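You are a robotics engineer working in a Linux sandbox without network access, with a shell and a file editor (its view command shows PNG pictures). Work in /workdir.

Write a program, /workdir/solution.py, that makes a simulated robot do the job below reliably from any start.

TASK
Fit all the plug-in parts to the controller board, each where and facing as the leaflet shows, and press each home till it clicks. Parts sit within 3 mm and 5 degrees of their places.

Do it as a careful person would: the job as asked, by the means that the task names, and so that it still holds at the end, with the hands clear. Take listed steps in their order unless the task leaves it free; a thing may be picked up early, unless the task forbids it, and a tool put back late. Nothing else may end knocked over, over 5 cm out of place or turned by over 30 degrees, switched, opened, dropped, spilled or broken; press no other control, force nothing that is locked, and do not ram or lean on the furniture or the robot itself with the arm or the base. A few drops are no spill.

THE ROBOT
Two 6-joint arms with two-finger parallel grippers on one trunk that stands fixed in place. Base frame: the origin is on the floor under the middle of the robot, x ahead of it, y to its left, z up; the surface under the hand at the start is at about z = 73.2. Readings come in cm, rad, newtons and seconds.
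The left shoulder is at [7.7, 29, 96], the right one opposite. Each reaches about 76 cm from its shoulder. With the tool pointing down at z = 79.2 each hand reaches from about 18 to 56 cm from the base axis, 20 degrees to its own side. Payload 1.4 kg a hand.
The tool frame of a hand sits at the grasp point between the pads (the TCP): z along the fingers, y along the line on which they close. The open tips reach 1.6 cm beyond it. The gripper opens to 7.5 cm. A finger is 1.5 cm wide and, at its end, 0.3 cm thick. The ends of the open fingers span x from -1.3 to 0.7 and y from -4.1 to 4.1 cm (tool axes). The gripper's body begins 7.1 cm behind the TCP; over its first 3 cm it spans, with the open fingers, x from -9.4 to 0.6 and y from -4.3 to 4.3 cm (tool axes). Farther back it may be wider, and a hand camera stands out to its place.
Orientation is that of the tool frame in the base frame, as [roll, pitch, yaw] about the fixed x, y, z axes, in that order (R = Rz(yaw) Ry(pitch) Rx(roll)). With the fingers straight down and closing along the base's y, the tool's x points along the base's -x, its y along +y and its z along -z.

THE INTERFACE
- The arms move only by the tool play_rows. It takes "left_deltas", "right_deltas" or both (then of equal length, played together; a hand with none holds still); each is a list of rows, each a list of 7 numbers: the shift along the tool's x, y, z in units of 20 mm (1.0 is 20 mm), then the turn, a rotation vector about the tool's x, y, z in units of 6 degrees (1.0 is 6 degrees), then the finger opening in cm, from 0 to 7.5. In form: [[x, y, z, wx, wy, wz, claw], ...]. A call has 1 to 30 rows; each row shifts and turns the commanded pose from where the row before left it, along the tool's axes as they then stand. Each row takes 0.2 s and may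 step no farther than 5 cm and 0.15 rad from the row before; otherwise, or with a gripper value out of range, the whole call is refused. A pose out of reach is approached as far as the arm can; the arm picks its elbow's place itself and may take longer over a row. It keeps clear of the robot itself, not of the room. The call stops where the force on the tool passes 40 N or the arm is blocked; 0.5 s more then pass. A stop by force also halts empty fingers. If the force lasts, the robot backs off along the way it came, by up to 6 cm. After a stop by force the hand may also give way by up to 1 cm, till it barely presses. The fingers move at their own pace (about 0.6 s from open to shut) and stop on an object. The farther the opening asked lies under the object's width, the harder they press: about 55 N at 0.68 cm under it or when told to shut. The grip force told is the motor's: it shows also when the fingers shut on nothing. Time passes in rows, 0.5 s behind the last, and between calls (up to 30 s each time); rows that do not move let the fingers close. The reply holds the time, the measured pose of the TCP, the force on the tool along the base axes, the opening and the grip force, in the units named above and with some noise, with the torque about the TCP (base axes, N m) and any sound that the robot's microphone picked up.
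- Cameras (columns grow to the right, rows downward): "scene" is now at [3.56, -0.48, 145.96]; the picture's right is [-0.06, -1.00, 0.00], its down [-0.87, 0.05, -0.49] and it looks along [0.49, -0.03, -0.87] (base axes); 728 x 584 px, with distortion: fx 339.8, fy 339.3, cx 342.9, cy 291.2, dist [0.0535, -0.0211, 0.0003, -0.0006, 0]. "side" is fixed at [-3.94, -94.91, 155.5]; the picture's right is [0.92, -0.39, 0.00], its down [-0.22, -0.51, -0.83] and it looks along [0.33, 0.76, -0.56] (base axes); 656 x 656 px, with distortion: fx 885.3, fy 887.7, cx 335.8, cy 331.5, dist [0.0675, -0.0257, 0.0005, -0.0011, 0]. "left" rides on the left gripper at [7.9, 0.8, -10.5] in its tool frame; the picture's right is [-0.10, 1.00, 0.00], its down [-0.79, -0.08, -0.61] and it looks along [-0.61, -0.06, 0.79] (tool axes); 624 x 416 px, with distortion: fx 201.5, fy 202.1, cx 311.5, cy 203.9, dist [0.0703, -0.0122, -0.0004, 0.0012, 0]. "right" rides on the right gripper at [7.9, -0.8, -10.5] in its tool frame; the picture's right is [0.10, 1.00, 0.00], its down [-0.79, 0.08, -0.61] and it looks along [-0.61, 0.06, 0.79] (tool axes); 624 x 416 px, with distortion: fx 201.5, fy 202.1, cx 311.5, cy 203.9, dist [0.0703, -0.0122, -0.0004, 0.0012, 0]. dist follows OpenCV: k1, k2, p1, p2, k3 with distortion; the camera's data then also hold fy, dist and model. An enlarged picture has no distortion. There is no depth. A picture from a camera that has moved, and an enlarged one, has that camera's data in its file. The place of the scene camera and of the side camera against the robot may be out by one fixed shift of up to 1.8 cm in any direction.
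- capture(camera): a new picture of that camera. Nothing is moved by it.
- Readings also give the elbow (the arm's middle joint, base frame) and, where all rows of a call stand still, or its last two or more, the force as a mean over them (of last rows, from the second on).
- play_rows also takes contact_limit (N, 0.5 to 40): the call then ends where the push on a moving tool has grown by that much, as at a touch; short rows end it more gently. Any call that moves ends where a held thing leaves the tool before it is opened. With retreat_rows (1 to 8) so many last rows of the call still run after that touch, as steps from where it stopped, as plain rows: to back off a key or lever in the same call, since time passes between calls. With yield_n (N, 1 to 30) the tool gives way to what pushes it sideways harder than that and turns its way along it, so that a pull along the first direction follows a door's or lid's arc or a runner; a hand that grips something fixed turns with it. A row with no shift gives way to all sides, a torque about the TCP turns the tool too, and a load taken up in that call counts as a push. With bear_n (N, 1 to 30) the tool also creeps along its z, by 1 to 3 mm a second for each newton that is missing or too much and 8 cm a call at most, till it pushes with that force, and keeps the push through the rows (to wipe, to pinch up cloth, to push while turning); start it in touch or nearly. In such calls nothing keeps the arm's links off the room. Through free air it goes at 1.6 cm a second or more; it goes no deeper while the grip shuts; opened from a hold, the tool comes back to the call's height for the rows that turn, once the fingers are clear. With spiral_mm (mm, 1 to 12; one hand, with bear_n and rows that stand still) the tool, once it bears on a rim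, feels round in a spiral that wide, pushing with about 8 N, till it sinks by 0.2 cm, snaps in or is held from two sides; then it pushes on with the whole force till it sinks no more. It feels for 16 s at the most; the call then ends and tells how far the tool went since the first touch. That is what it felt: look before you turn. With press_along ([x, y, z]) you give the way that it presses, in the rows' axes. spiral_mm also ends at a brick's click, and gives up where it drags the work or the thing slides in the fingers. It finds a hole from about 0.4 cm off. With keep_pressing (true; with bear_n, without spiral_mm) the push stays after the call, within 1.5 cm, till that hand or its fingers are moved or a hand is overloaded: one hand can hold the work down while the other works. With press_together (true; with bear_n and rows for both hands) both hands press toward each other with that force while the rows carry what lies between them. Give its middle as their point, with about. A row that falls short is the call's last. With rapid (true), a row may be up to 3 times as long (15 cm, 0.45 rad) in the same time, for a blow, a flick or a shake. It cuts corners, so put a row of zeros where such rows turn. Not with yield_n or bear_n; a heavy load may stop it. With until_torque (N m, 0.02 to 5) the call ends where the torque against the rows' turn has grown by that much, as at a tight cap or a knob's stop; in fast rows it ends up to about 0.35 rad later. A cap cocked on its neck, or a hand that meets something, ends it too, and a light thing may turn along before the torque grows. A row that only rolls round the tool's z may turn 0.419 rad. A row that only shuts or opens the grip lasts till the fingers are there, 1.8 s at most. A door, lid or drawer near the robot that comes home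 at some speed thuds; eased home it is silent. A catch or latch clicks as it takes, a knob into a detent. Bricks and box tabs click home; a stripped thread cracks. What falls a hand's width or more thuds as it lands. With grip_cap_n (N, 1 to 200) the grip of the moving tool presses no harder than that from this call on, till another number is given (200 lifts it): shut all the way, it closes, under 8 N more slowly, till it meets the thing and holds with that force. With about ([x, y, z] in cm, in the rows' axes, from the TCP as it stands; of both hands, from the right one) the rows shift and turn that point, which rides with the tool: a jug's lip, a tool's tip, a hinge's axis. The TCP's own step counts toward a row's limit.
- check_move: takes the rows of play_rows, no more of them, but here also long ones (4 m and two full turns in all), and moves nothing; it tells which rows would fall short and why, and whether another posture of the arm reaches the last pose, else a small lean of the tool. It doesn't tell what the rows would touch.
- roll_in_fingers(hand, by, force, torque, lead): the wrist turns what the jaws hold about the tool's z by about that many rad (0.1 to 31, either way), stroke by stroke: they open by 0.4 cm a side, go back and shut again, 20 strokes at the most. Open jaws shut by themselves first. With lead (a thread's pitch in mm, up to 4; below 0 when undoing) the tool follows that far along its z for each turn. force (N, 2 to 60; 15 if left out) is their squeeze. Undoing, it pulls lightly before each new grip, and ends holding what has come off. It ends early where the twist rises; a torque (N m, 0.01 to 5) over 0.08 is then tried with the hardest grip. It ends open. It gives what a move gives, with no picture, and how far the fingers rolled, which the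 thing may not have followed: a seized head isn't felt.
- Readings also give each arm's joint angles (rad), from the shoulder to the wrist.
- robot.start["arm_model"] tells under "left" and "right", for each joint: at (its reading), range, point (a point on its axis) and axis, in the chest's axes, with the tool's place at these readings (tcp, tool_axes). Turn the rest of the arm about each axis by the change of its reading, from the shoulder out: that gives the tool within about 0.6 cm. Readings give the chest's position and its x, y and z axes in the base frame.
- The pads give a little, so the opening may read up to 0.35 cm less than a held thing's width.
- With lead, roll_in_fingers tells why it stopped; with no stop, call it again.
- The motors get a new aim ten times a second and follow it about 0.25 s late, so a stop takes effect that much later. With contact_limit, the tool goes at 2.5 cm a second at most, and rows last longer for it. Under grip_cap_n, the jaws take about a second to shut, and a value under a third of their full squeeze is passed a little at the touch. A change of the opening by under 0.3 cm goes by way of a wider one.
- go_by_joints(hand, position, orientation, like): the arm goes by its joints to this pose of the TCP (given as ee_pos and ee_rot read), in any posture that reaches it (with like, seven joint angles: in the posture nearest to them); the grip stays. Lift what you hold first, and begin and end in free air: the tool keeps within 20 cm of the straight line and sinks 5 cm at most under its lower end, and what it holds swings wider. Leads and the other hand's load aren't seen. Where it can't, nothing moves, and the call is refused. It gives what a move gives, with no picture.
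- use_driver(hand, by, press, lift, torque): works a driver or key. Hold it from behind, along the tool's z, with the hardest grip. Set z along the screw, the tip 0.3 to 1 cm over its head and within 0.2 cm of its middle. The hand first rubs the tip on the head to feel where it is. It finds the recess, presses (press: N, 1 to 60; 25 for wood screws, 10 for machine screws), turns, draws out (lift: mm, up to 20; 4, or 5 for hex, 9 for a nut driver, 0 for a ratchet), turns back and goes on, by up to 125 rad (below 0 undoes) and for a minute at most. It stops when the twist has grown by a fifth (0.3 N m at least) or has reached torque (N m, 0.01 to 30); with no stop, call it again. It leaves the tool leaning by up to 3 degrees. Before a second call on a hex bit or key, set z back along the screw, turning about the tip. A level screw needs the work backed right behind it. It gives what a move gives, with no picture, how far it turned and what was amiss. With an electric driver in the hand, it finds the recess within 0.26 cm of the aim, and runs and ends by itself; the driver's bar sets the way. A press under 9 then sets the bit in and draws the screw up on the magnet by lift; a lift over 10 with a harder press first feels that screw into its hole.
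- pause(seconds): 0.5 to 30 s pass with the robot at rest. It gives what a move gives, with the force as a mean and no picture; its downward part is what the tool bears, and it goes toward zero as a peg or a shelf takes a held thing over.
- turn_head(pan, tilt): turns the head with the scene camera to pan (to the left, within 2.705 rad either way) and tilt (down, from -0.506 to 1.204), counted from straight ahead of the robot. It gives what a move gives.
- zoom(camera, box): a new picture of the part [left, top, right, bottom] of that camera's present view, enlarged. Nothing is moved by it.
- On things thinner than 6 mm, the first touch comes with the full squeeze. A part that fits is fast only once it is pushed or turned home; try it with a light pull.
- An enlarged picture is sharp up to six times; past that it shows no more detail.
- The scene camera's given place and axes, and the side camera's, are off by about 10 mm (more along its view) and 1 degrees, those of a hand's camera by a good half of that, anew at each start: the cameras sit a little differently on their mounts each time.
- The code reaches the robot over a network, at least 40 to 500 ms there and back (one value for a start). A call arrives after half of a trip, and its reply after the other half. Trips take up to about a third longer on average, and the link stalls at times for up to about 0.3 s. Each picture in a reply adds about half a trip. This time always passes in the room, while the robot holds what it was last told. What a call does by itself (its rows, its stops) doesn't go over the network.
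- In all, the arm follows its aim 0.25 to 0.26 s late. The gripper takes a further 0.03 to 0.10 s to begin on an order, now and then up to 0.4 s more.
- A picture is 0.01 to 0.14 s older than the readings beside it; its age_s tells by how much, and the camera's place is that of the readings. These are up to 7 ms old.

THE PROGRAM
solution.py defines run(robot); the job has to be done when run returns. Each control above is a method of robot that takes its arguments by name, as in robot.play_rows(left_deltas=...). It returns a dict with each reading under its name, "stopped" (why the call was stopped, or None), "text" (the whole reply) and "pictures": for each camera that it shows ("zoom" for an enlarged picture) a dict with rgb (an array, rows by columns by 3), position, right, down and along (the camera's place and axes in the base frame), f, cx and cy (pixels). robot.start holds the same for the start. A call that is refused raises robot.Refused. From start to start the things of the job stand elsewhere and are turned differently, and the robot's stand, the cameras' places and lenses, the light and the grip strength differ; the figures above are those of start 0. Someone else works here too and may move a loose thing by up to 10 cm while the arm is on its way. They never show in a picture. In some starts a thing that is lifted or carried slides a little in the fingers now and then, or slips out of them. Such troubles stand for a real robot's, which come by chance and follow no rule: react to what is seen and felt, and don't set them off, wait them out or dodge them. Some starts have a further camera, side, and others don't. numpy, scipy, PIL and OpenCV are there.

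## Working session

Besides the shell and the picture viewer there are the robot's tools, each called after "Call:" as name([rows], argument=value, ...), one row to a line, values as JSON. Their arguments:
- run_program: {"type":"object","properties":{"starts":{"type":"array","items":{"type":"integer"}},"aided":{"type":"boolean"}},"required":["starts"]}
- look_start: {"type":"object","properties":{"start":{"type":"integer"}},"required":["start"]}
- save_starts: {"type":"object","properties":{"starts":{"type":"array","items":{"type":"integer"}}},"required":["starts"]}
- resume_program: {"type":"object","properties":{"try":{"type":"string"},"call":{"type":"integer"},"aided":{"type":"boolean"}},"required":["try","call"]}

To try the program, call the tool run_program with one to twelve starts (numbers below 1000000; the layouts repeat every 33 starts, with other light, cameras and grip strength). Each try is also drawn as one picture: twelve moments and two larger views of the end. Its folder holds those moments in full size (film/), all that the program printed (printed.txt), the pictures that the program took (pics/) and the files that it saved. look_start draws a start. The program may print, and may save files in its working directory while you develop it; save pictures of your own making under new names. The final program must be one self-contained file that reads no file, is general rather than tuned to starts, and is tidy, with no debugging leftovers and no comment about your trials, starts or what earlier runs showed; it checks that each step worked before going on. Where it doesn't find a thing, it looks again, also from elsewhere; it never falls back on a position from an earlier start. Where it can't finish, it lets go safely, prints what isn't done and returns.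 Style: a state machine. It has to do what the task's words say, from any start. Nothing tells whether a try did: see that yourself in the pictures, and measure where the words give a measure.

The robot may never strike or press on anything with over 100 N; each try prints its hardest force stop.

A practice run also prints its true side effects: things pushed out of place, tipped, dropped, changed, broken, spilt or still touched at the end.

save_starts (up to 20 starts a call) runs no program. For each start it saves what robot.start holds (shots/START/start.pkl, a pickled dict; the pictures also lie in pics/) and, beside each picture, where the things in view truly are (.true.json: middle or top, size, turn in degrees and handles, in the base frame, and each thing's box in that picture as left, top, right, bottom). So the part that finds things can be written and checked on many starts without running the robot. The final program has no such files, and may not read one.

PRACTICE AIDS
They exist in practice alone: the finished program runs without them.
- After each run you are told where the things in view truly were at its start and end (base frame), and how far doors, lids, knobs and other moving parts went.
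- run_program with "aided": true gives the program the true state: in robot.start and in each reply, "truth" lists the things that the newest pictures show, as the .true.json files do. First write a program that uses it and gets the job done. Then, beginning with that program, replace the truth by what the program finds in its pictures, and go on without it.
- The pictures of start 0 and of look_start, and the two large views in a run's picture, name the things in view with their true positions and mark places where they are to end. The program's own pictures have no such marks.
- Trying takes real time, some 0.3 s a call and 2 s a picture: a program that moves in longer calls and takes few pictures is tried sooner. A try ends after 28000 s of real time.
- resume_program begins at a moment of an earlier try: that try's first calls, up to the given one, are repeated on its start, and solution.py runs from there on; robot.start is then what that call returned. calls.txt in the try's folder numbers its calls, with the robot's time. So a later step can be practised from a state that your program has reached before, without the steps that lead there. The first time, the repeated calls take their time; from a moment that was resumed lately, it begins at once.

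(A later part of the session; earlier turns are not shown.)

```bash
cd /workdir; cat src/plan.py
```

```text
from finder import *

# ---------------------------------------------------------------- grasps

BACK_OFF = 4.5


class Grasps:
    """Ways to hold a part: the tool's pose G in the part's frame, the middle of the pads' contact there,
    the width held, how poor the hold is, and a family number shared by those that are turned alike."""

    def __init__(self, G, contact, width, cost, family):
        self.G, self.contact, self.width, self.cost, self.family = G, contact, width, cost, family

    def __len__(self):
        return len(self.G)

    def __getitem__(self, index):
        return Grasps(*(a[index] for a in (self.G, self.contact, self.width, self.cost, self.family)))


def placed_points(T, width, points):
    """The x, y and z of gripper points for each of several tool poses and openings."""
    T = T.astype(np.float32)
    spread = T[:, :3, 1:2] * np.asarray(width, np.float32).reshape(-1, 1, 1) / 2
    return (np.concatenate([T[:, :3, :3], spread], 2) @ points.T + T[:, :3, 3:]).transpose(1, 0, 2)


def tip_places(low, high, axis, R):
    """Places of the TCP for gripping a box along an axis with the tool turned by R, more and less deep."""
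    lead = max((k for k in range(3) if k != axis), key=lambda k: abs(R[k, 2]))
    side, way = 3 - axis - lead, np.sign(R[lead, 2])
    corner = max(way * (R[lead, 0] * x + R[lead, 2] * TIP) for x in FINGER[0][1:3])
    pad = R[side] @ (-0.2, 0, TIP - 0.3)
    near = (low if way > 0 else high)[lead]
    extent = high[lead] - low[lead]
    depths = np.unique(np.minimum((0.5, 0.72, 1.0, 1.35), extent - 0.08)) if extent > 0.4 else np.array([extent, 0.5, 0.6])
    places = np.zeros((len(depths), 9, 3))
    places[..., axis] = (low[axis] + high[axis]) / 2
    places[..., lead] = near + way * (depths[:, None] - corner)
    places[..., side] = np.linspace(low[side] - 0.3, high[side] + 0.3, 9) - pad
    return places.reshape(-1, 3)


@functools.lru_cache(None)
def grasps_of(kind):
    pad = np.array([(x, 0, z) for z in np.arange(TIP - 0.04, -0.3, -0.08) for x in np.arange(*finger_section(z)[:2], 0.08)])
    found = []
    for spans, axes in kind.grips:
        low, high = np.array(spans[::2]), np.array(spans[1::2])
        for axis, step, flip in itertools.product(axes, range(24), (-1, 1)):
            across = np.eye(3)[axis]
            R = tool_frame(rot(step * math.pi / 12 * across) @ ((0, 0, -1) if axis < 2 else (0, 1, 0)), flip * across)
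            for place in tip_places(low, high, axis, R):
                touching = pad @ R.T + place
                touching = touching[np.all((touching > low) & (touching < high), axis=1)]
                area = len(touching) * 0.08 ** 2
                if area > 0.115:
                    found.append((pose(R, place), touching.mean(0), high[axis] - low[axis], 0.25 / min(area, 1.6),
                                  48 * axis + 2 * step + (flip > 0)))
    grasps = Grasps(*map(np.array, zip(*found)))
    x, y, z = placed_points(grasps.G, grasps.width + 0.1, np.vstack([TIP_POINTS, BODY_POINTS]))
    clear = np.ones(len(grasps), bool)
    for (x0, y0, z0), (x1, y1, z1) in zip(kind.model.lo, kind.model.hi):
        if min(x1 - x0, y1 - y0) > 0.1:
            clear &= ~((x > x0) & (x < x1) & (y > y0) & (y < y1) & (z > z0) & (z < z1)).any(1)
    return grasps[clear]


def reach_costs(arm, T):
    """How awkward tool poses are for an arm, the way back from them included; infinite out of its reach."""
    behind = T @ pose(None, (0, 0, -BACK_OFF))
    margin = np.minimum(*(joint_margin(arm.solve(P) - arm.errors[OFFSET]) for P in (T, behind)))
    room = np.minimum(*(body_room(arm.hand, P) for P in (T, behind)))
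    costs = 0.05 / np.maximum(margin, 0.02) + 35 * np.maximum(0.08 - margin, 0) + 0.8 * np.maximum(4 - room, 0)
    return np.where((margin > 0.012) & (room > 0.8), costs, np.inf)


def slants(T):
    """How far from upright a hand's camera looks at the fingertips, for each tool pose."""
    return np.arccos(np.clip(T[:, 2, :3] @ unit(CAMERA_PLACE - (0, 0, TIP)), -1, 1))


def clearance(relief, T, width, points, margin):
    """How high the lowest of some gripper points is above what lies within a margin of it, for each tool pose."""
    x, y, z = placed_points(T, width, points)
    return (z - relief.heights_at(x, y, margin)).min(1)


def opening_for(relief, T, width):
    """The widest opening around a part that there is room for."""
    for spare, margin in ((2.0, 0.8), (1.3, 0.5), (1.0, 0.3), (0.75, 0.3)):
        if clearance(relief, T[None], width + spare, TIP_POINTS, margin)[0] > -0.1:
            return min(width + spare, 7.5)
    return width + 0.5


# ---------------------------------------------------------------- passing a part from hand to hand

GIVER_SPARE, TAKER_SPARE = 0.6, 0.9
MEETING_TURNS = Rotation.random(4000, random_state=0).as_matrix()


def gripper_gaps(giver, taker, points):
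    """For each pair of grasps: the gap between the giver's gripper and some points of the taker's."""
    T = (np.linalg.inv(giver.G)[:, None] @ taker.G).reshape(-1, 4, 4)
    held = np.repeat(giver.width, len(taker)).astype(np.float32)[:, None]
    swept = points.copy()
    swept[:, 1] += np.where(np.abs(points[:, 1]) > 0, points[:, 3] * TAKER_SPARE / 2, 0)
    x, y, z = placed_points(T, np.tile(taker.width, len(giver)), swept)
    beside = np.abs(y) - held / 2
    beside -= np.clip(beside, 0, GIVER_SPARE / 2)
    gaps = [hull.gap(x, beside, z) for hull in FINGER_HULLS[1][:1 if points is TIP_POINTS else 3]]
    if points is not TIP_POINTS:
        gaps += [hull.gap(x, y, z) for hull in BODY_HULLS]
    return np.min([gap.min(1) for gap in gaps], axis=0).reshape(len(giver), len(taker))


def share_in_sight(model, watcher, holder):
    """How much of a part the camera of one grasp sees past the gripper of another."""
    V = inv(shifted(pose(tool_frame((-0.5, 0, 0.87), (0, 1, 0))), CAMERA_PLACE + (0, 0, -2))) @ inv(watcher.G[0])
    P = apply(V, (model.outline + model.centre) / 2)
    hulls = gripper_hulls(V @ holder.G[0], holder.width[0])
    return np.mean(np.min([hull.depths(place, P / P[:, 2:]) for hull, place in hulls], axis=0) > P[:, 2] - 1.5)


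# ---------------------------------------------------------------- what to do next with a part

class Plan:
    """An arm, its grasp, and what it does with the part then: "fit", "put" or "pass" it, with the part at the pose T."""

    def __init__(self, cost=np.inf, arm=None, grasp=None, action=None, T=None, taker=None, taken=None):
        self.cost, self.arm, self.grasp, self.action, self.T = cost, arm, grasp, action, T
        self.taker, self.taken = taker, taken


def cheapest(plans):
    return min(plans, key=lambda plan: plan.cost, default=Plan())


class Planner:
    """Finds the easiest way of bringing a part to one of its seats, or just out of the way if it isn't due."""

    PUTTING, PASSING = 2.0, 3.0

    def __init__(self, arms, bench, part, others, seats, due):
        self.arms, self.bench, self.part, self.seats, self.due = arms, bench, part, seats, due
        self.relief = bench.relief.with_things(others)
        self.seat_relief = self.relief if due else bench.relief
        self.grasps = grasps_of(part.kind)
        self.fitting = {arm: self.fit_costs(arm, self.grasps).min(0) for arm in arms}
        self.stages, self.rests, self.meetings = {}, {}, {}

    def costs(self, arm, grasps, T, relief=None):
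        """How awkward each grasp is for an arm with the part at the pose T; infinite where it can't be had."""
        relief = relief or self.relief
        tools, costs = T @ grasps.G, np.full(len(grasps), np.inf)
        k = np.flatnonzero((tools[:, 2, 2] < -0.55) & (np.abs(tools[:, 2, 1]) < 0.66))
        costs[k] = grasps.cost[k] + reach_costs(arm, tools[k])
        k = k[np.isfinite(costs[k])]
        k = k[clearance(relief, tools[k], grasps.width[k], BODY_POINTS, 0.8) > 0.4]
        tools, (x, y, z) = tools[k], placed_points(tools[k], grasps.width[k], TIP_POINTS)
        gaps = [(z - relief.heights_at(x, y, margin)).min(1) for margin in (0.1, 0.3, 0.6)]
        found = costs[k] + 0.8 * np.arccos(-np.maximum(tools[:, 2, 2], -1)) ** 2 + 1.2 * (slants(tools) - 0.82) ** 2
        found += np.where(gaps[0] > -0.03, 0, np.where(gaps[0] > -0.25, 4, np.inf)) + 1.2 * (gaps[1] < -0.03) + 0.3 * (gaps[2] < -0.03)
        found += 0.1 * np.linalg.norm((grasps.contact[k] - self.part.model.centre) @ T[:2, :3].T, axis=1)
        for hand, family in self.part.failed_grasps:
            found += (1.0 if hand is arm else 0.4) * (1.5 * (grasps.family[k] == family) + (grasps.family[k] // 48 == family // 48))
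        costs[:] = np.inf
        costs[k] = found
        return costs

    def fit_costs(self, arm, grasps):
        """The costs of pressing the part into each of its seats."""
        feet, contact = self.part.kind.feet[:, :2], grasps.contact[:, :2]
        off_centre = np.linalg.norm(contact - feet.mean(0), axis=1)
        overhang = np.linalg.norm(contact - np.clip(contact, feet.min(0), feet.max(0)), axis=1)
        edge_on = (np.abs(grasps.G[:, 1, 1]) > 0.7) * (not self.part.kind.stands)
        extra = 0.4 * off_centre + 0.6 * np.maximum(off_centre - 1, 0) + 8 * overhang + 0.3 * edge_on
        extra += np.arccos(np.clip(-grasps.G[:, 2, 2], -1, 1)) ** 2 + 50 * np.maximum(slants(grasps.G) - 0.9, 0) ** 2
        extra += 6.0 * (grasps.width < 0.3) + 4 * np.maximum(grasps.cost - 0.6, 0)
        return np.array([self.costs(arm, grasps, shifted(seat, (0, 0, -0.25)), self.seat_relief) + extra for seat in self.seats])

    def free_places(self, R):
        """Poses in which the part, tilted by R and turned about the upright, lies free on the table."""
        model, bench = self.part.model, self.bench
        free = cv2.distanceTransform((self.relief.heights < bench.table + 0.05).astype(np.uint8), cv2.DIST_L2, 3)
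        free = Relief(free * Relief.CELL)
        front = max(bench.board.T[0, 3] - 18.5, 17.5)
        middles = apply(bench.board.T, np.pad(grid((-30, -16), (31, 16), 2.0).reshape(-1, 2), ((0, 0), (0, 1))))
        middles[:, 2] = bench.table - ((model.corners - model.centre) @ R[2]).min()
        body = np.vstack([(model.outline - model.centre) * (share, 1, 1) for share in (0, 0.33, 0.67, 1)])
        places = []
        for yaw in np.arange(8) * math.pi / 4:
            turn = rz(yaw) @ R
            spots = middles[:, None] + body @ turn.T
            room = np.where(spots[..., 0] > front, free.at(spots), 0).min(1)
            for arm in self.arms:
                away = np.linalg.norm(middles[:, :2] - (31, 4 * SIDE[arm.hand]), axis=1)
                costs = np.where(room > 1.0, 2.0 / np.clip(room, 1, 5) + 0.03 * away, np.inf)
                costs += 0.2 * (middles[:, 1] * SIDE[arm.hand] < 0)
                for _ in range(2):
                    k = costs.argmin()
                    if np.isfinite(costs[k]):
                        places.append((costs[k], pose(turn, middles[k] - turn @ model.centre)))
                    costs = np.where(np.linalg.norm(middles - middles[k], axis=1) < 9, np.inf, costs)
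        return places

    def stages_for(self, rest):
        """Free places for one way of resting, each with its grasps' costs and the cost of going on from there."""
        if rest not in self.stages:
            places = self.free_places(self.part.kind.rests[rest])
            costs = {arm: np.array([self.costs(arm, self.grasps, T) for _, T in places]).reshape(-1, len(self.grasps))
                     for arm in self.arms}
            onward = np.full(len(places), 12.0)
            for arm in self.arms if places else ():
                onward = np.minimum(onward, (costs[arm] + self.fitting[arm]).min(1))
            for arm in self.arms if places and rest else ():
                onward = np.minimum(onward, costs[arm].min(1) + self.PASSING + self.PUTTING + 5)
                plan = self.passing(arm, self.grasps, costs[arm].min(0), self.fitting[arm.partner], onward.min() + 1)
                if plan.arm:
                    before = np.array([self.costs(arm, plan.grasp, T)[0] for _, T in places])
                    onward = np.minimum(onward, plan.cost + before - before.min())
            self.stages[rest] = [(T, {arm: costs[arm][k] for arm in self.arms}, self.PUTTING + cost + onward[k])
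                                 for k, (cost, T) in enumerate(places)]
        return self.stages[rest]

    def usable_rests(self, T):
        """The ways of resting to consider for a part that lay or lies at the pose T."""
        kind = self.part.kind
        nearest = int(np.argmax([rest[2] @ T[2, :3] for rest in kind.rests]))
        flattest = 1 + int(np.argmin([np.ptp(kind.model.corners @ rest[2]) for rest in kind.rests[1:]]))
        return {0, nearest} if kind.stands else {nearest or flattest, flattest}

    def put_costs(self, arm, grasps, rests):
        """For each grasp the least cost of putting the part down and going on, and the pose in which it does so."""
        stages = [stage for rest in rests for stage in self.stages_for(rest)]
        if not stages:
            return np.full(len(grasps), np.inf), [None] * len(grasps)
        costs = np.array([(known[arm] if grasps is self.grasps else self.costs(arm, grasps, shifted(T, (0, 0, 0.25)))) + onward
                          for T, known, onward in stages])
        return costs.min(0), [stages[k][0] for k in costs.argmin(0)]

    def meeting(self, giver, given, taker, taken):
        """The cost of the best pose of the part for passing it between two grasps, and that pose."""
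        key = giver.hand, given.family[0], taken.family[0]
        if key not in self.meetings:
            model, found = self.part.model, [(np.inf, None)]
            for middle in ((31, 0, 13), (37, 0, 13), (32, 0, 19), (39, 0, 19), (36, 0, 25)):
                T = np.tile(np.eye(4), (len(MEETING_TURNS), 1, 1))
                T[:, :3, :3] = MEETING_TURNS
                T[:, :3, 3] = middle - MEETING_TURNS @ model.centre + (0, 0, self.bench.table)
                A, B = T @ given.G[0], T @ taken.G[0]
                k = np.flatnonzero(((A - B)[:, 1] @ (*-WRIST_TO_TCP, 1)) * SIDE[giver.hand] > 13)
                costs = reach_costs(giver, A[k]) + reach_costs(taker, B[k]) + 0.08 * (middle[2] - 13)
                for i in np.argsort(costs)[:20]:
                    P = apply(T[k[i]], model.outline)
                    room = clearance(self.relief, np.array([A[k[i]], B[k[i]]]), 5.0, BODY_POINTS, 2.0).min()
                    if min(room, (P[:, 2] - self.relief.at(P, 2.0)).min()) > 2.5:
                        found.append((costs[i], T[k[i]]))
                        break
            self.meetings[key] = min(found, key=lambda f: f[0])
        return self.meetings[key]

    def passing(self, giver, grasps, before, after, limit):
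        """The best plan under a limit that passes the part on, given the costs before and after for each grasp."""
        def families(grasps, costs):
            groups = [np.flatnonzero((grasps.family == f) & np.isfinite(costs)) for f in np.unique(grasps.family[np.isfinite(costs)])]
            return [(costs[k].min(), grasps[k], costs[k]) for k in groups]

        pairs = [(a[0] + b[0] + self.PASSING, a[1:], b[1:]) for a in families(grasps, before) for b in families(self.grasps, after)
                 if a[1].G[0, :3, 2] @ b[1].G[0, :3, 2] < 0.6]
        best, taker = Plan(limit), giver.partner
        for least, (given, cost_given), (taken, cost_taken) in sorted(pairs, key=lambda p: p[0])[:400]:
            if least + 0.4 > best.cost:
                break
            if gripper_gaps(given[:1], taken[:1], BODY_POINTS)[0, 0] < -0.8:
                continue
            gaps = gripper_gaps(given, taken, TIP_POINTS)
            costs = np.where(gaps > 0.03, 30 * np.maximum(0.35 - gaps, 0) + 3 * np.maximum(0.7 - gaps, 0), np.inf) + cost_given[:, None] + cost_taken
            i, j = np.unravel_index(costs.argmin(), costs.shape)
            a, b, cost = given[[i]], taken[[j]], costs[i, j] + self.PASSING
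            room = gripper_gaps(a, b, BODY_POINTS)[0, 0]
            cost += 0.8 * max(2.5 - room, 0) + 2.5 * self.part.failed_passes.count((a.family[0], b.family[0]))
            if cost + 0.3 > best.cost or room < 0.8:
                continue
            awkward, T = self.meeting(giver, a, taker, b)
            cost += awkward + 3.0 * (1 - share_in_sight(self.part.model, b, a))
            if cost < best.cost:
                best = Plan(cost, giver, a, "pass", T, taker, b)
        return best if best.arm else Plan()

    def plan(self, starts, lay):
        """The best plan. starts holds arms, grasps and the costs of getting them; lay is how the part last lay."""
        plans = []
        for arm, grasps, before in starts if self.due else ():
            costs = self.fit_costs(arm, grasps) + before
            seat, k = np.unravel_index(costs.argmin(), costs.shape)
            plans.append(Plan(costs[seat, k], arm, grasps[[k]], "fit", self.seats[seat]))
        least = min(before.min() for _, _, before in starts) + min(costs.min() for costs in self.fitting.values())
        if cheapest(plans).cost < least + 3.0:
            return cheapest(plans)
        rests = self.usable_rests(lay)
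        for arm, grasps, before in starts:
            costs, places = self.put_costs(arm, grasps, rests)
            k = np.argmin(costs + before)
            plans.append(Plan(costs[k] + before[k], arm, grasps[[k]], "put", places[k]))
        for arm, grasps, before in starts:
            after = self.put_costs(arm.partner, self.grasps, rests)[0]
            after = np.minimum(after, self.fitting[arm.partner]) if self.due else after
            plans.append(self.passing(arm, grasps, before, after, cheapest(plans).cost))
        return cheapest(plans)

    def pick_up(self, bias=None):
        """The best plan from where the part lies; bias(arm, grasps) gives further costs."""
        T = self.part.T
        return self.plan([(arm, self.grasps, self.costs(arm, self.grasps, T) + (bias(arm, self.grasps) if bias else 0))
                          for arm in self.arms], T)

    def snatch(self):
        """The best plan that grips the part across whichever way there is room, to set it down in the open."""
        T, model = self.part.T, self.part.model
        points, found = apply(T, model.points(*model.edge_points(0.35)[:2])), []
        low, high = points[:, 2].min(), points[:, 2].max()
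        leans, rolls = (-0.45, -0.22, 0, 0.25, 0.5, 0.68, 0.82), (0, -0.25, 0.25, -0.45, 0.45)
        for yaw, lean, roll in itertools.product(np.arange(24) * math.pi / 12, leans, rolls):
            R = rz(yaw) @ rx(roll) @ ry(math.pi - lean)
            for aside in (-0.6, -0.3, 0.0, 0.3, 0.6):
                tip = self.part.middle + aside * rz(yaw)[:, 0]
                across = points[np.abs((points - tip) @ rz(yaw)[:, 0]) < 1.6] @ R[:, 1]
                width = np.ptp(across)
                drop = (width + 1) / 2 * abs(math.sin(roll))
                tip[2] = max(low + 0.08 + drop, high - 1.3 - drop) + 0.54 * abs(math.sin(lean))
                tip += R[:, 1] * ((across.max() + across.min()) / 2 - tip @ R[:, 1])
                if width < 6.5 and (roll == 0 or tip[2] + drop < high - 0.3):
                    found.append((inv(T) @ pose(R, tip - R @ (-0.09, 0, TIP)), model.centre, width,
                                  1.5 * abs(aside) + width + abs(lean) + 5 * abs(roll), 144 + round(12 * yaw / math.pi)))
        plans, grasps = [], Grasps(*map(np.array, zip(*found)))
        for arm in self.arms:
            costs = self.costs(arm, grasps, T)
            grasp = grasps[[costs.argmin()]]
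            plans += [Plan(costs.min() + cost + self.costs(arm, grasp, place)[0], arm, grasp, "drop", place)
                      for cost, place in self.free_places(T[:3, :3])]
        return cheapest(plans)

    def set_down(self, arm, grasp):
        """The best plan that sets a held part down, however it then lies."""
        plans = []
        for lean in (0.0, 0.4):
            for cost, place in self.free_places(ry(math.pi - lean) @ grasp.G[0, :3, :3].T):
                tool = place @ grasp.G
                place = shifted(place, (0, 0, max(0.1 - clearance(self.relief, tool, grasp.width, TIP_POINTS, 0.1)[0], 0)))
                plans.append(Plan(cost + self.costs(arm, grasp, place)[0], arm, grasp, "drop", place))
        return cheapest(plans)

    def carry_on(self, arm, grasp, lay):
        """The best plan for the part in an arm's grasp."""
        return self.plan([(arm, grasp, np.zeros(1))], lay)


# ---------------------------------------------------------------- the way out for a part that is stuck in the board

class WayOut:
    """The easiest ways between the sockets to the board's edge, in the board's frame."""

    CELL, LOW, HIGH = 0.2, np.array([-14.0, -11.0]), np.array([14.0, 11.0])
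    MOVES = [(i, j) for i in (-1, 0, 1) for j in (-1, 0, 1) if i or j]

    def __init__(self, relief, board, size):
        spots = grid(self.LOW, self.HIGH, self.CELL).transpose(1, 0, 2)
        heights = relief.at(apply(board, np.pad(spots, ((0, 0), (0, 0), (0, 1)))), 0.1) - board[2, 3]
        room = cv2.distanceTransform((heights < 0.2).astype(np.uint8), cv2.DIST_L2, 5) * self.CELL
        below = np.linalg.norm(spots[:, :, None] - STANDOFFS, axis=3).min(2)
        toll = 1 + 25 * np.maximum(1.35 - room, 0) ** 2 + 25 * np.maximum(1.8 - below, 0) ** 2
        self.costs = np.where((np.abs(spots) - BOARD.hi[0, :2]).max(2) > size + 0.6, 0.0, 1e6)
        for _ in range(150):
            for move in self.MOVES:
                self.costs = np.minimum(self.costs, np.roll(self.costs, move, (0, 1)) + toll * math.hypot(*move))

    def heading(self, point):
        """The way to go from a point."""
        start = cell = np.clip(((point[:2] - self.LOW) / self.CELL).round().astype(int), 6, np.array(self.costs.shape) - 7)
        for _ in range(5):
            if self.costs[tuple(cell)] > 0:
                cell = cell + min(self.MOVES, key=lambda move: self.costs[tuple(cell + move)])
        return unit(np.append(cell - start + 0.01 * point[:2] / (9, 6), 0))
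```

```bash
cd /workdir; sed -n 190,256p src/job.py; cat src/dev.py; cat ls.sh lg.sh
```

```text
        name, kind, _ = STEPS[self.step]
        if self.tries[self.step] >= self.TRIES:
            self.given_up.add(self.step)
            return self.choose
        placed = [part for part in self.loose if part.T is not None]
        in_the_way = [part for part in placed if self.over_board(part, 0.5) and part.moves < 6]
        if in_the_way:
            self.part, self.due = max(in_the_way, key=lambda p: p.middle[2] - 9 * self.stuck(p) - 3 * p.moves), False
            self.part.moves += 1
            return self.approach
        parts = [part for part in placed if part.kind.name == kind]
        if not parts:
            return self.search
        self.part, self.due = min(parts, key=lambda p: self.planner_for(p, True).pick_up().cost), True
        return self.approach

    def plan_pick(self, ready=None):
        """The plan for the chosen part, liking the arm that is ready; if there is none, one for the part in its way."""
        def bias(arm, grasps):
            tools, costs = self.part.T @ grasps.G, 0.0
            if self.stuck(self.part):
                off_centre = np.linalg.norm(apply(self.part.T, grasps.contact)[:, :2] - self.part.middle[:2], axis=1)
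                costs = 8 * (1 + tools[:, 2, 2]) + 2 * off_centre + 2 * grasps.cost + 3 * (np.abs(arm.solve(tools)[:, 5]) > 1.6)
            return costs + 1.5 * (ready is not None) * ((arm is not ready) | ~alike(tools, back(arm.tool, -BACK_OFF)))

        self.planner = self.planner_for(self.part, self.due)
        plan = self.planner.pick_up(bias)
        if plan.cost < np.inf:
            return plan
        near = [p for p in self.others(self.part) if p in self.loose and p.moves < 6]
        for blocker in sorted(near, key=lambda p: np.linalg.norm(p.middle - self.part.middle) - p.model.radius):
            if self.planner_for(self.part, self.due, blocker).pick_up().cost < np.inf:
                planner = self.planner_for(blocker, False)
                plan = planner.pick_up()
                if plan.cost < np.inf:
                    self.part, self.due, self.planner = blocker, False, planner
                    blocker.moves += 1
                    return plan
        return self.planner.snatch()

    # ------------------------------------------------------------ picking up

    def approach(self):
        """Bring a hand before the part and look at it from there, till the grasp suits what is seen."""
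        self.plan = self.plan_pick()
        for _ in range(4):
            if self.plan.cost == np.inf:
                raise Trouble("no way to pick up the " + self.part.kind.name)
            part, arm, grasp = self.part, self.plan.arm, self.plan.grasp
            self.park(arm.partner)
            self.travel(arm, back(part.T @ grasp.G[0], BACK_OFF), claw=min(grasp.width[0] + 2.0, 7.5), rest=2)
            self.seen = locate(arm, part, self.bench, self.others(part))
            if self.seen is None:
                part.ghosts.append(part.middle)
                part.T = self.plan = None
                raise Trouble("the %s isn't where it was" % part.kind.name)
            height = apply(self.rested(part, self.seen), part.model.centre)[2]
            self.seen = at_height(arm.camera(), self.seen, part.model.centre, height, 0.5)
            drift = (apply(self.seen, part.model.centre) - part.middle) * (1, 1, 0)
            unmoved = np.linalg.norm(drift) < 1.0 and angle_between(self.seen, part.T) < 0.3
            part.T, part.ghosts = self.rested(part, shifted(self.seen, -drift * unmoved)), []
            self.plan = self.plan_pick(arm)
            if self.part is part and self.plan.arm is arm and alike(part.T @ self.plan.grasp.G, back(arm.tool, -BACK_OFF))[0]:
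                return self.straddle
        raise Trouble("no steady view of the " + self.part.kind.name)

    def straddle(self):
"""Development wrapper: logs states, plans and looks; may limit the steps."""
import os,sys,time,pickle,traceback
import job,moves
from job import *
np.set_printoptions(precision=2,suppress=True,linewidth=200)
class Spy:
    def __init__(s,r): s.r=r;s.n=0;s.start=r.start;s.Refused=r.Refused;s.t=0;s.real={};s.truth=None
    def __getattr__(s,k):
        f=getattr(s.r,k)
        def g(**a):
            t0=time.time();rep=f(**a);s.n+=1;s.t=rep.get('t',s.t);s.truth=rep.get('truth') or s.truth;s.real[k]=s.real.get(k,0)+time.time()-t0
            if rep.get('stopped') or rep.get('heard'): print('   #%d'%s.n,k,'STOP',str(rep.get('stopped'))[:90],'HEARD',rep.get('heard'))
            extra=[x for x in rep if x not in KNOWN and not x.startswith(('left_','right_')) and 'times' not in x and 'allow a turn' not in x and 'stopped in' not in x]
            if k=='check_move': print('   #%d check'%s.n,rep['text'][:120])
            elif extra: print('   #%d extra'%s.n,{x:rep[x] for x in extra})
            return rep
        return g
KNOWN={'truth','stops so far','stopped','text','t','chest position','chest axes','head pan, tilt','pictures','taken','heard'}
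def gs(g):
    f=int(g.family[0]);ph=(f%48//2)*15;ph-=360*(ph>180)
    return '%s%+d%s tip%s'%('xyz?'[f//48],ph,'-+'[f%2],apply(g.G[0],[-.09,0,1.6]).round(2).tolist())
def ps(p):
    if not np.isfinite(p.cost): return 'NONE'
    return '%.1f %s %s %s'%(p.cost,p.arm.hand[0],gs(p.grasp),p.action)+(' > '+gs(p.taken)+' gap %.2f %.1f'%tuple(gripper_gaps(p.grasp,p.taken,P)[0,0] for P in (TIP_POINTS,BODY_POINTS)) if p.action=='pass' else '')+(' %s'%(p.T[:3,3].round()) if p.action!='fit' else '')
def pe(a,b,c=np.zeros(3)):
    e=pose_error(a,b,c);return '%s %s'%(np.degrees(e[:3]).round(1),e[3:])
LOG=[]
def wrap_fn(owner,name,after,before=None):
    f=getattr(owner,name)
    def g(*a,**k):
        pre=before(*a,**k) if before else None
        r=f(*a,**k);after(r,pre,*a,**k);return r
    g.__name__=name;setattr(owner,name,g)
def main(robot,skip=(),clear=True,only_clear=False,limit=2400):
    cv2.setNumThreads(1);out=sys.stdout;sys.stdout=open('dev.txt','w',buffering=1)
    spy=Spy(robot);J=Job(spy);J.given_up=set(skip);t0=time.time();c0=time.process_time()
    if not clear:
        for p in J.loose: p.moves=6
    def look(r,pre,arm,*a,**k):
        r.n=spy.n;LOG.append(dict(n=spy.n,hand=arm.hand,camera=arm.camera(),mount=arm.camera_on_tool(),width=arm.width,gains=arm.gains,state=J.now,kind=J.part and J.part.kind.name,T=J.part and J.part.T,C=J.hold and J.hold.C,grasp=J.hold and J.hold.grasp,seen=J.seen,seat=J.plan and J.plan.T,fitted=list(J.fitted),others=[(p.kind.name,p.T) for p in J.others(J.part)]))
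    wrap_fn(Arm,'look',look)
    def see(r,pre,h,p): print('   #%d hold %.2f w%.2f'%(spy.n,h.support,h.arm.width),pe(h.arm.camera_on_tool()@h.C,h.arm.camera_on_tool()@pre,h.grasp.contact[0]));LOG[-1]['C2']=h.C
    wrap_fn(Hold,'see',see,lambda h,p:h.C)
    def loc(r,pre,arm,part,*a): print('   #%d locate %.2f'%(spy.n,part.score),None if r is None else pe(r,part.T,part.model.centre));LOG[-1]['found']=r
    wrap_fn(job,'locate',loc)
    def bd(r,pre,m,p,C,place,reach): print('   #%d board %.2f'%(spy.n,r.support),pe(r.T,C,place));LOG[-1]['board']=r.T
    wrap_fn(job,'board_in',bd)
    def force(arm): return np.array(arm.reply.get(arm.hand+'_mean force',arm.reply[arm.hand+'_force'])).round()
    shift=[np.zeros(3)]
    def true_off(mid):
        if not spy.truth: return ''
        t=min(spy.truth,key=lambda t:np.linalg.norm(np.array(t['centre'])-mid));return np.array(t['centre']),t
    def ps_in(r,pre,p,C,h,reach): print('   #%d passed %.2f'%(spy.n,r.support),pe(r.T,C,h.part.model.centre));LOG[-1]['got']=r.T
    wrap_fn(job,'passed_in',ps_in)
    def off(p,*a,**k):
        h=J.hold;r=inv(J.seen)@h.T;raw=inv(J.seen)@h.arm.camera()@h.C;tr='';m=J.part.model.centre
        if spy.truth:
            c,t=true_off(apply(h.T,m));d=apply(inv(J.plan.T),c+shift[0])-apply(raw,m);way=inv(J.seen)[:3,:3]@h.arm.camera()[:3,:3]@h.sight_line
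            tr='true-raw %s e~%.2f'%(d,d[2]/way[2])
        print('      off' if p is None else '      TOUCH %.2f'%p,r[:3,3]-[0,0,J.part.kind.depth],np.degrees(rotvec(r)).round(1),'F',force(h.arm),'e %.2f'%h.error,tr)
    wrap_fn(Job,'sight',lambda r,pre,J,reach:(reach>.5) and off(None));wrap_fn(Hold,'touches',off)
    wrap_fn(Job,'plan_pick',lambda r,pre,*a:print('   plan',ps(r)))
    wrap_fn(Planner,'carry_on',lambda r,pre,*a:print('   next',ps(r)))
    wrap_fn(Arm,'reach',lambda r,pre,arm,goal,within=np.inf,**k:within<9 and print('   reach %d calls'%(spy.n-pre),(inv(goal)@arm.tool)[:3,3]),lambda *a,**k:spy.n)
    wrap_fn(Arm,'creep',lambda r,pre,*a:a[2]>3 and print('   creep',r,spy.n-pre),lambda *a:spy.n)
    wrap_fn(Arm,'find_fingers',lambda r,pre,*a:print('   fingers',r))
    wrap_fn(Calibration,'add',lambda r,pre,c,arm,p,got:print('   #%d cal %.2f'%(spy.n,got.support),pre),lambda c,arm,p,got:pe(got.T,inv(arm.camera())@c.board,BOARD.centre))
    def pushed(r,pre,arm,q,point,F,*a):
        if J.now=='loosen': print('   stroke',apply(inv(J.bench.board.T),arm.tool@[0,0,1.2,1]if 0 else apply(arm.tool,[0,0,1.2])),'yaw %.0f'%np.degrees(np.arctan2(arm.tool[1,1],arm.tool[0,1])),'w',arm.width,'tq',arm.reply[arm.hand+'_wrist_torque'][2])
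        if J.now=='press': print('   push',F[2],force(arm),'z %.2f'%arm.tool[2,3],arm.sounds)
    wrap_fn(Arm,'push',pushed)
    TRACE=[]
    wrap_fn(Arm,'hear',lambda r,pre,arm,rep:TRACE.append(dict(n=spy.n,hand=arm.hand,tool=arm.tool,q=arm.joints,aim=arm.aim-arm.stance.read,w=arm.width,claw=arm.claw,F=force(arm),state=J.now,seen=J.seen,board=J.bench and J.bench.board.T)))
    def near(r,pre,*a,**k):
        if J.now in('nestle','verify'): LOG[-1]['got']=r.T
        if J.now=='verify': print('   #%d home %.2f'%(spy.n,r.support),pe(r.T,a[2]))
        if J.now=='nestle': print('   #%d near %.2f'%(spy.n,r.support),'dz %.2f'%clearance(J.planner.relief,J.plan.arm.tool[None],J.plan.arm.claw,TIP_POINTS,0.0)[0])
    wrap_fn(job,'find_near',near)
    for mod in (job,moves): wrap_fn(mod,'turned_round',lambda r,pre,*a:r is not None and print('   #%d TURNED ROUND %.2f'%(spy.n,r.support)))
    wrap_fn(job,'at_height',lambda r,pre,*a:J.now=='nestle' and print('      tip',apply(inv(r)@J.plan.arm.tool,[-.09,0,1.6]),'slid',(r-a[1])[:3,3]))
    state=J.begin
    try:
        while state is not None and spy.t<limit:
            J.now=state.__name__
            if J.now=='approach' and only_clear and J.due: break
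            print('[%d t%.0f r%.0f] %s'%(spy.n,spy.t,time.time()-t0,J.now),J.part.kind.name if J.part and J.now!='choose' else '')
            try: state=state()
            except Trouble as e: print('TROUBLE',e);TR.append('%d:%s'%(spy.n,str(e).replace('the ','')));state=J.recover
            if J.now=='calibrate' and 'truth' in robot.start:
                import json;n=int(os.getcwd().split('start')[-1]);c=[t for t in json.load(open('/workdir/shots/%d/pics/000_scene.true.json'%(n%33)))['things'] if 'card' in t['name']][0]['centre']
                shift[0]=J.bench.board.T[:3,3]-[c[0]-7.3,c[1]-29,75.26];print('   frame',shift[0],np.degrees(np.arctan2(J.bench.board.T[1,0],J.bench.board.T[0,0])))
            if J.now=='find_parts' and spy.n<45:
                for p in J.loose: print('   ',p.kind.name,None if p.T is None else '%s tilt %.0f yaw %.0f score %.2f'%(p.middle.round(1),np.degrees(np.arccos(np.clip(p.T[2,2],-1,1))),np.degrees(np.arctan2(p.T[1,0],p.T[0,0])),p.score))
    except Exception as e: traceback.print_exc(file=sys.stdout);TR.insert(0,'CRASH %r'%e)
    if J.bench: J.bench.view=None
    pickle.dump(dict(trace=TRACE,log=LOG,bench=J.bench,errors=[a.errors for a in J.arms]),open('log.pkl','wb'))
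    import resource
    msg='real %.0f cpu %.0f sim %.0f calls %d mem %d fitted %d %s'%(time.time()-t0,time.process_time()-c0,spy.t,spy.n,resource.getrusage(0).ru_maxrss/1000,len(J.fitted),TR)
    print(msg);sys.stdout=out;print(msg[:500])
TR=[]
#!/bin/sh
# short log
/workdir/lg.sh $1 $2 $3 | grep -v 'creep\|reach \| board \|push\|check every\|HEARD snap\|\] lift\|\] grasp\|\] decide\|\] inspect\|\] find_parts\|\] look_around\|\] recover\|\] straddle\|\] hand_over\|\] set_on\|\] verify' | sed 's/  */ /g; s/ r[0-9]*\]/]/'
#!/bin/sh
# lg.sh RUN from to
f=$(ls /workdir/runs/$1*/dev.txt 2>/dev/null || ls /workdir/runs/$1*/printed.txt)
awk -v a=${2:-0} -v b=${3:-99999} '/^\[[0-9]+ t/{n=substr($1,2)+0} n>=a&&n<=b' $f | sed "s/,* *\"[a-z]* joints allow a turn about the tool's z of\": \[[^]]*\]//; s/out of reach, approached as far as the arm can//" | grep -v 'extra {}' | grep -v ' choose' | cut -c1-${4:-170}
```

```bash
cd /workdir; cat src/arms.py
```

```text
from things import *

# ---------------------------------------------------------------- an arm: its errors, its moves and its camera

STIFFNESS = np.array([80.0, 80.0, 80.0, 10.0, 10.0, 10.0])
FRICTION_LAG = np.array([0.0085, 0.027, 0.019, 0.02, 0.017, 0.016])
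LAG_BIAS = np.array([0.0, -0.004, -0.003, 0.0, 0.0, 0.0])
FLEX = 0.055
LINK_WEIGHTS = np.array([13.7, 9.8, 4.4, 3.9, 5.9])
HAND_PICTURE = np.array([624, 416])
# An arm's errors: joint offsets, play against the motor's pull, sag per N m, the camera's turn about the TCP, the TCP's shift.
OFFSET, PLAY, SAG, TURN, SHIFT = (slice(a, b) for a, b in ((0, 6), (6, 12), (12, 18), (18, 21), (21, 24)))
ERROR_MEAN = np.concatenate([np.zeros(6), [0.0025, 0.0, 0.0, 0.0, 0.001, 0.0003],
                             [0, 0.0008, 0.0005, 0.004, 0.004, 0], np.zeros(6)])
ERROR_SPREAD = np.concatenate([[0.015, 0.015, 0.02, 0.05, 0.05, 0.06], np.full(6, 0.001),
                               [1e-6, 0.0006, 0.0006, 0.004, 0.004, 1e-6], np.full(3, 0.012), np.full(3, 0.1)])


def gravity_torque(hand, q):
    T, points, axes = arm_chain(hand, q)
    centres = np.vstack([(points[1:4] + points[2:5]) / 2, points[4], apply(T, (-4.4, 0, -9))])
    arm = centres[None] - points[:, None]
    torque = (axes[:, None, 1] * arm[..., 0] - axes[:, None, 0] * arm[..., 1]) * LINK_WEIGHTS / 100
    return np.triu(torque, -1).sum(1)


def point_jacobian(hand, q, point):
    """How a point that rides on the tool (base frame) moves with each joint; 3 x 6."""
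    _, points, axes = arm_chain(hand, q)
    return np.cross(axes, point - points).T


class Stance:
    """What an arm's motors read at one moment, and what they were told."""

    def __init__(self, hand, read, aim):
        self.hand, self.read, self.aim = hand, read, aim
        self.pull = np.tanh((aim - read) / (0.7 * FRICTION_LAG))
        self.load = gravity_torque(hand, read)

    def joints(self, errors):
        give = errors[PLAY] * self.pull + FLEX * (self.aim - self.read)
        return self.read + errors[OFFSET] - give + errors[SAG] * self.load

    def tool(self, errors):
        return forward(self.hand, self.joints(errors)) @ pose(None, errors[SHIFT])


class Arm:
    """One arm. Its joint angles and poses are the true ones, as far as its errors are known."""

    def __init__(self, robot, hand):
        self.robot, self.hand, self.partner = robot, hand, None
        self.errors = ERROR_MEAN.copy()
        self.lag = LAG_BIAS + [-FRICTION_LAG, FRICTION_LAG]
        self.claw, self.adrift, self.sounds = 7.5, False, ""
        self.told = read_pose(robot.start, hand)
        self.aim = inverse(hand, self.told)
        self.hear(robot.start)
        own = robot.start["pictures"][hand]
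        self.lens = own["f"], np.array([own["cx"], own["cy"]])
        self.mount = self.told_mount = inv(self.told) @ Picture.of(own).T
        self.gains = 1.0

    def hear(self, reply):
        self.reply = reply
        self.sounds += str(reply.get("heard", ""))
        coarse, fine = joints_of(reply, self.hand), inverse(self.hand, read_pose(reply, self.hand))
        self.stance = Stance(self.hand, fine if np.abs(fine - coarse).max() < 0.004 else coarse, self.aim)
        self.width = reply[self.hand + "_gripper_width"]

    @property
    def joints(self):
        return self.stance.joints(self.errors)

    @property
    def tool(self):
        return self.stance.tool(self.errors)

    def camera_on_tool(self, errors=None):
        return pose(rot((self.errors if errors is None else errors)[TURN])) @ self.mount

    def camera(self, stance=None, errors=None):
        errors = self.errors if errors is None else errors
        return (stance or self.stance).tool(errors) @ self.camera_on_tool(errors)

    def solve(self, T):
        return inverse(self.hand, T @ pose(None, -self.errors[SHIFT]), LEAST_BEND)

    def motor_angles(self, q):
        return q - self.errors[OFFSET] - self.errors[SAG] * gravity_torque(self.hand, q)

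    def load_lag(self, q):
        """How much more than usual the shoulder lags under its load."""
        return 0.002 * (gravity_torque(self.hand, q)[1] - 8.5) * np.eye(6)[1]

    def lead(self, q, way):
        """How far the aim must lie beyond the joints to keep them going the given ways (-1 or 1 each)."""
        return (1 + FLEX) * np.where(way > 0, self.lag[1], self.lag[0]) + (self.errors[PLAY] + self.load_lag(q)) * way

    def rows_to(self, aims, claws):
        """The rows that give the motors these aims."""
        rows, told, last = [], self.told, self.aim
        for aim, opening in zip(aims, claws):
            aim = np.clip(aim, JOINT_LOW + 0.01, JOINT_HIGH - 0.01)
            aim[2] = max(aim[2], 0.12 - FOREARM_BEND)
            n = int((np.abs(aim - last) @ (55, 55, 50, 25, 18, 5)) / 14.5 + np.abs(aim - last).sum() / 1.5) + 1
            n = max(n, int(angle_between(forward(self.hand, aim), told) / 0.36) + 1)
            for k in range(1, n + 1):
                T = forward(self.hand, last + (aim - last) * k / n)
                step, told = inv(told) @ T, T
                rows.append([*(step[:3, 3] / 2).tolist(), *(rotvec(step) / math.radians(6)).tolist(), float(opening)])
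            last = aim
        return rows, last

    def play(self, aims, claw=None, **options):
        """Give the motors these aims, a row each."""
        claws = np.broadcast_to(self.claw if claw is None else claw, len(aims))
        rows, self.aim = self.rows_to(aims, claws)
        self.told, self.claw = forward(self.hand, self.aim), float(claws[-1])
        if any(np.linalg.norm(row[:3]) > 2.45 or np.linalg.norm(row[3:6]) > 1.4 for row in rows):
            options["rapid"] = True
        for k in range(0, len(rows), 30):
            reply = self.robot.play_rows(**{self.hand + "_deltas": rows[k:k + 30]}, **options)
            if reply["stopped"] or "out of reach" in reply["text"]:
                self.halted(reply)
                if reply["stopped"]:
                    self.partner.halted(reply)
                else:
                    self.jump(self.aim + self.lag.mean(0))
                break
            self.hear(reply)

    def halted(self, reply):
        """Take in that the robot has set the commanded pose to the measured one."""
        self.told, self.aim, self.adrift = read_pose(reply, self.hand), joints_of(reply, self.hand), True
        self.hear(reply)

    def allows(self, path):
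        """Whether the robot would let the arm go through these joint angles."""
        rows = self.rows_to([self.motor_angles(q) for q in path], [self.claw] * len(path))[0]
        return len(rows) > 30 or "would fall short" not in self.robot.check_move(**{self.hand + "_deltas": rows})["text"]

    def jump(self, aim):
        """Go to an aim by the robot's own planner, if it can; that also puts the commanded pose beyond doubt."""
        T = forward(self.hand, aim)
        try:
            reply = self.robot.go_by_joints(hand=self.hand, position=T[:3, 3].tolist(),
                                            orientation=Rotation.from_matrix(T[:3, :3]).as_euler("xyz").tolist())
        except self.robot.Refused:
            return
        self.aim, self.told, self.adrift = np.array(aim, float), T, False
        self.hear(reply)

    def move(self, path, claw=None, pace=1.0, rest=1, **options):
        """Go through the joint angles of a path, leading each joint by its friction, and ease to rest."""
        q, aims = self.joints, []
        begin, lead = q, np.clip(self.aim - self.motor_angles(q), *(0.6 * self.lag))
        for goal in path:
            A, B = forward(self.hand, q), forward(self.hand, goal)
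            n = int(max(np.linalg.norm(B[:3, 3] - A[:3, 3]) / 4.5, np.abs(goal - q).max() / 0.2) / pace) + 1
            way = np.where(np.abs(goal - q) > 0.002, np.sign(goal - q), 0)
            lead = np.where(way == 0, lead, self.lead(goal, way))
            steps = np.append(np.arange(1, n), n - np.array((0.4, 0.1, 0) if rest and goal is path[-1] else (0,)))
            aims += [self.motor_angles(q + (goal - q) * k / n) + lead for k in steps]
            begin, q = q, goal
        self.play(aims + aims[-1:] * rest, claw, **options)
        self.learn_lag(np.where(np.abs(q - begin) > 0.01, way, 0) * (rest > 0))

    def creep(self, wanted, tries=10):
        """Nudge single joints till wanted(), the change that each still needs, is zero. True if it got there."""
        extra = np.zeros(6)
        for _ in range(tries):
            change, q = wanted(), self.joints
            if not change.any():
                return True
            way = np.sign(change)
            extra = np.where(extra * way > 0, extra, 0)
            easy = self.stance.read + np.clip(self.aim - self.stance.read, *(0.6 * self.lag))
            aim = np.where(way == 0, easy, self.motor_angles(q + change) + self.lead(q, way) + extra)
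            self.play([aim, aim])
            extra = np.where((self.joints - q) * way < 0.4 * np.abs(change), extra + 0.0025 * way, 0)
        return not wanted().any()

    def push(self, q, point, force, rows=2):
        """Exert a force (base axes) at a point, about the joint angles q."""
        torque = point_jacobian(self.hand, q, point).T @ np.asarray(force, float) / 100
        aim = self.motor_angles(q) + self.lag.mean(0) + torque / STIFFNESS
        self.play([(self.aim + aim) / 2] + [aim] * rows)

    def reach(self, goal, within=np.inf, **options):
        """Go straight to a tool pose, and make up for a miss of more than so much, with the wrist where it can."""
        def wanted():
            miss, changes = goal[:3, 3] - self.tool[:3, 3], []
            J = point_jacobian(self.hand, self.joints, self.tool[:3, 3])
            for joints in ([], [3, 4], [1, 3, 4], [2, 3, 4], [0, 3, 4]):
                used = J * np.isin(range(6), joints)
                change = np.linalg.solve(used.T @ used + 3 * np.eye(6), used.T @ miss)
                left = np.linalg.norm(miss - J @ change)
                changes.append((left + 10 * np.abs(change).max(), change))
                if left < within and len(joints) < 3:
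                    changes = changes[-1:]
                    break
            change = min(changes, key=lambda c: c[0])[1]
            return np.where(np.abs(change) * np.linalg.norm(J, axis=0) > 0.05, change, 0)

        self.move(self.line(goal), **options)
        if within < np.inf and np.linalg.norm(self.tool[:3, 3] - goal[:3, 3]) > 0.7:
            self.move([self.solve(goal)])
        self.creep(wanted, 3)

    def learn_lag(self, way):
        lag = self.aim - self.stance.read - self.load_lag(self.joints) * way
        for j in np.flatnonzero(way):
            if 0.3 < lag[j] * way[j] / FRICTION_LAG[j] < 2.0:
                self.lag[int(way[j] > 0), j] += 0.15 * (lag[j] - self.lag[int(way[j] > 0), j])

    def line(self, goal, step=1.5):
        """Joint angles along the straight way to a tool pose."""
        start = self.tool
        n = int(max(np.linalg.norm(goal[:3, 3] - start[:3, 3]) / step, angle_between(start, goal) / 0.1)) + 1
        return [self.solve(blend(start, goal, k / n)) for k in range(1, n + 1)]

    def grip(self, claw, rows=3, **options):
        self.play([self.aim] * rows, claw, **options)

    def holds(self, width):
        """Whether the fingers have stopped on something of about this width."""
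        return max(width - 0.6, 0.25 * width) < self.width < width + 0.5

    def look(self, target=None, zoom=3.0):
        """An enlarged picture of the hand's camera around a point (base frame), with the fingers as blockers."""
        f, centre = self.lens
        if target is not None:
            P = apply(inv(self.camera()), target)
            centre = centre + f * P[:2] / P[2]
        half = HAND_PICTURE / zoom / 2
        centre = np.clip(centre, half, HAND_PICTURE - half)
        frame = np.concatenate([centre - half, centre + half]).round().astype(int).tolist()
        reply = self.robot.zoom(camera=self.hand, box=frame)
        self.sounds += str(reply.get("heard", ""))
        picture = Picture.of(reply["pictures"]["zoom"])
        picture.balance(self.gains)
        self.stance = Stance(self.hand, inverse(self.hand, picture.T @ inv(self.told_mount)), self.aim)
        picture.stance, picture.width = self.stance, self.width
        self.add_fingers(picture)
        return picture

    def add_fingers(self, picture):
        hulls = gripper_hulls(inv(self.camera_on_tool()), picture.width)
        picture.blockers = hulls[:1] + hulls[len(BODY_HULLS):]

    def find_fingers(self, pictures):
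        """Correct the camera's place on the tool by where the open fingers lie in these pictures."""
        ends = np.repeat(FINGER_OUTLINE[:-1], 4, axis=0)
        along = np.repeat(np.diff(FINGER_OUTLINE, axis=0), 4, axis=0)
        outline = ends + along * np.tile((0.15, 0.38, 0.62, 0.85), len(FINGER_OUTLINE) - 1)[:, None]
        V = inv(self.mount)
        sets = []
        for picture in pictures:
            for side in (-1, 1):
                Q = apply(V, outline * (1, side, 1) + (0, side * picture.width / 2, 0))
                t = picture.project(Q + 0.01 * (along * (1, side, 1)) @ V[:3, :3].T) - picture.project(Q)
                sets.append((picture, Q, side * t[:, ::-1] * (-1, 1) / np.linalg.norm(t, axis=1, keepdims=True)))

        def contrast(shifts):
            total = 0.0
            for picture, Q, inward in sets:
                uv = picture.project(Q + shifts[:, None])
                outside, inside = (picture.sample(uv + s * gap * inward) for s in (-1, 1))
                dark = 1 / (1 + (inside.max(-1) / 130) ** 6) / (1 + (np.ptp(inside, axis=-1) / 30) ** 4)
                step = np.linalg.norm(outside - inside, axis=-1)
                total = total + (dark * step / (step + 40)).mean(1)
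            return total / len(sets)

        shift = np.zeros(3)
        for spans, counts in (((1.2, 1.2, 1.8), (25, 25, 13)), ((0.12, 0.12, 0.36), (9, 9, 13)), ((0.04, 0.04, 0.1), (9, 9, 11))):
            gap = max(1.5, 1.2 * spans[0] / counts[0] * pictures[0].f / 13)
            grid = np.stack(np.meshgrid(*(np.linspace(-s, s, n) for s, n in zip(spans, counts))), -1).reshape(-1, 3)
            scores = contrast(shift + grid)
            shift = shift + grid[np.argmax(scores)]
        self.mount = inv(shifted(V, shift))
        return scores.max(), shift


class Calibration:
    """The board's pose and both arms' errors, fitted to all sights of the board from the hands."""

    def __init__(self, arms, board):
        self.arms, self.first_guess, self.board, self.sights = arms, board, board, []
        self.state = np.zeros(4 + 24 * len(arms))
        self.spread = np.concatenate([(0.015, 1.5, 1.5, 0.3)] + [ERROR_SPREAD] * len(arms))

    def add(self, arm, picture, fitted):
        """Take in the board's fitted pose in a hand's picture."""
        doubt = 4 * np.linalg.inv(fitted.information + 1e-6 * np.eye(6))
        doubt += np.linalg.inv(information(0.0015, 0.035))
        self.sights.append((arm, picture.stance, fitted.T, np.linalg.cholesky(np.linalg.inv(doubt)).T))
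        self.solve()

    def fix_board(self):
        """Keep the board's pose as it is from now on."""
        self.first_guess, self.state[:4], self.spread[:4] = self.board, 0.0, 1e-4

    def solve(self):
        for _ in range(3):
            H = np.diag(1 / self.spread ** 2)
            b = -H @ self.state
            for arm, stance, seen, weight in self.sights:
                miss, J = self.system(arm, stance, seen)
                miss, J = weight @ miss, weight @ J
                trust = 1 / (1 + miss @ miss / 40)
                H += trust * J.T @ J
                b += trust * J.T @ miss
            self.state += np.linalg.solve(H, b)
            self.board = pose(rz(self.state[0]) @ self.first_guess[:3, :3], self.first_guess[:3, 3] + self.state[1:4])
            for k, arm in enumerate(self.arms):
                arm.errors = ERROR_MEAN + self.state[4 + 24 * k:28 + 24 * k]

    def system(self, arm, stance, seen):
        """How far the board is seen from where it is expected, and how that expectation changes with the state."""
        flange, points, axes = arm_chain(arm.hand, stance.joints(arm.errors))
        tool = flange @ pose(None, arm.errors[SHIFT])
        V = inv(tool @ arm.camera_on_tool())
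        centre = apply(self.board, BOARD.centre)

        def turns(axes, points):
            return np.hstack([axes, np.cross(axes, centre - points)]).T

        joints, R = turns(axes, points), tool[:3, :3]
        J = np.zeros((6, len(self.state)))
        J[:, :1] = turns(np.array([[0.0, 0.0, 1.0]]), self.board[:3, 3])
        J[3:, 1:4] = np.eye(3)
        k = 4 + 24 * self.arms.index(arm)
        J[:, k:k + 24] = -np.hstack([joints, -joints * stance.pull, joints * stance.load, turns(R.T, tool[:3, 3]),
                                     np.vstack([np.zeros((3, 3)), R])])
        return pose_error(seen, V @ self.board, BOARD.centre), np.vstack([V[:3, :3] @ J[:3], V[:3, :3] @ J[3:]])
```

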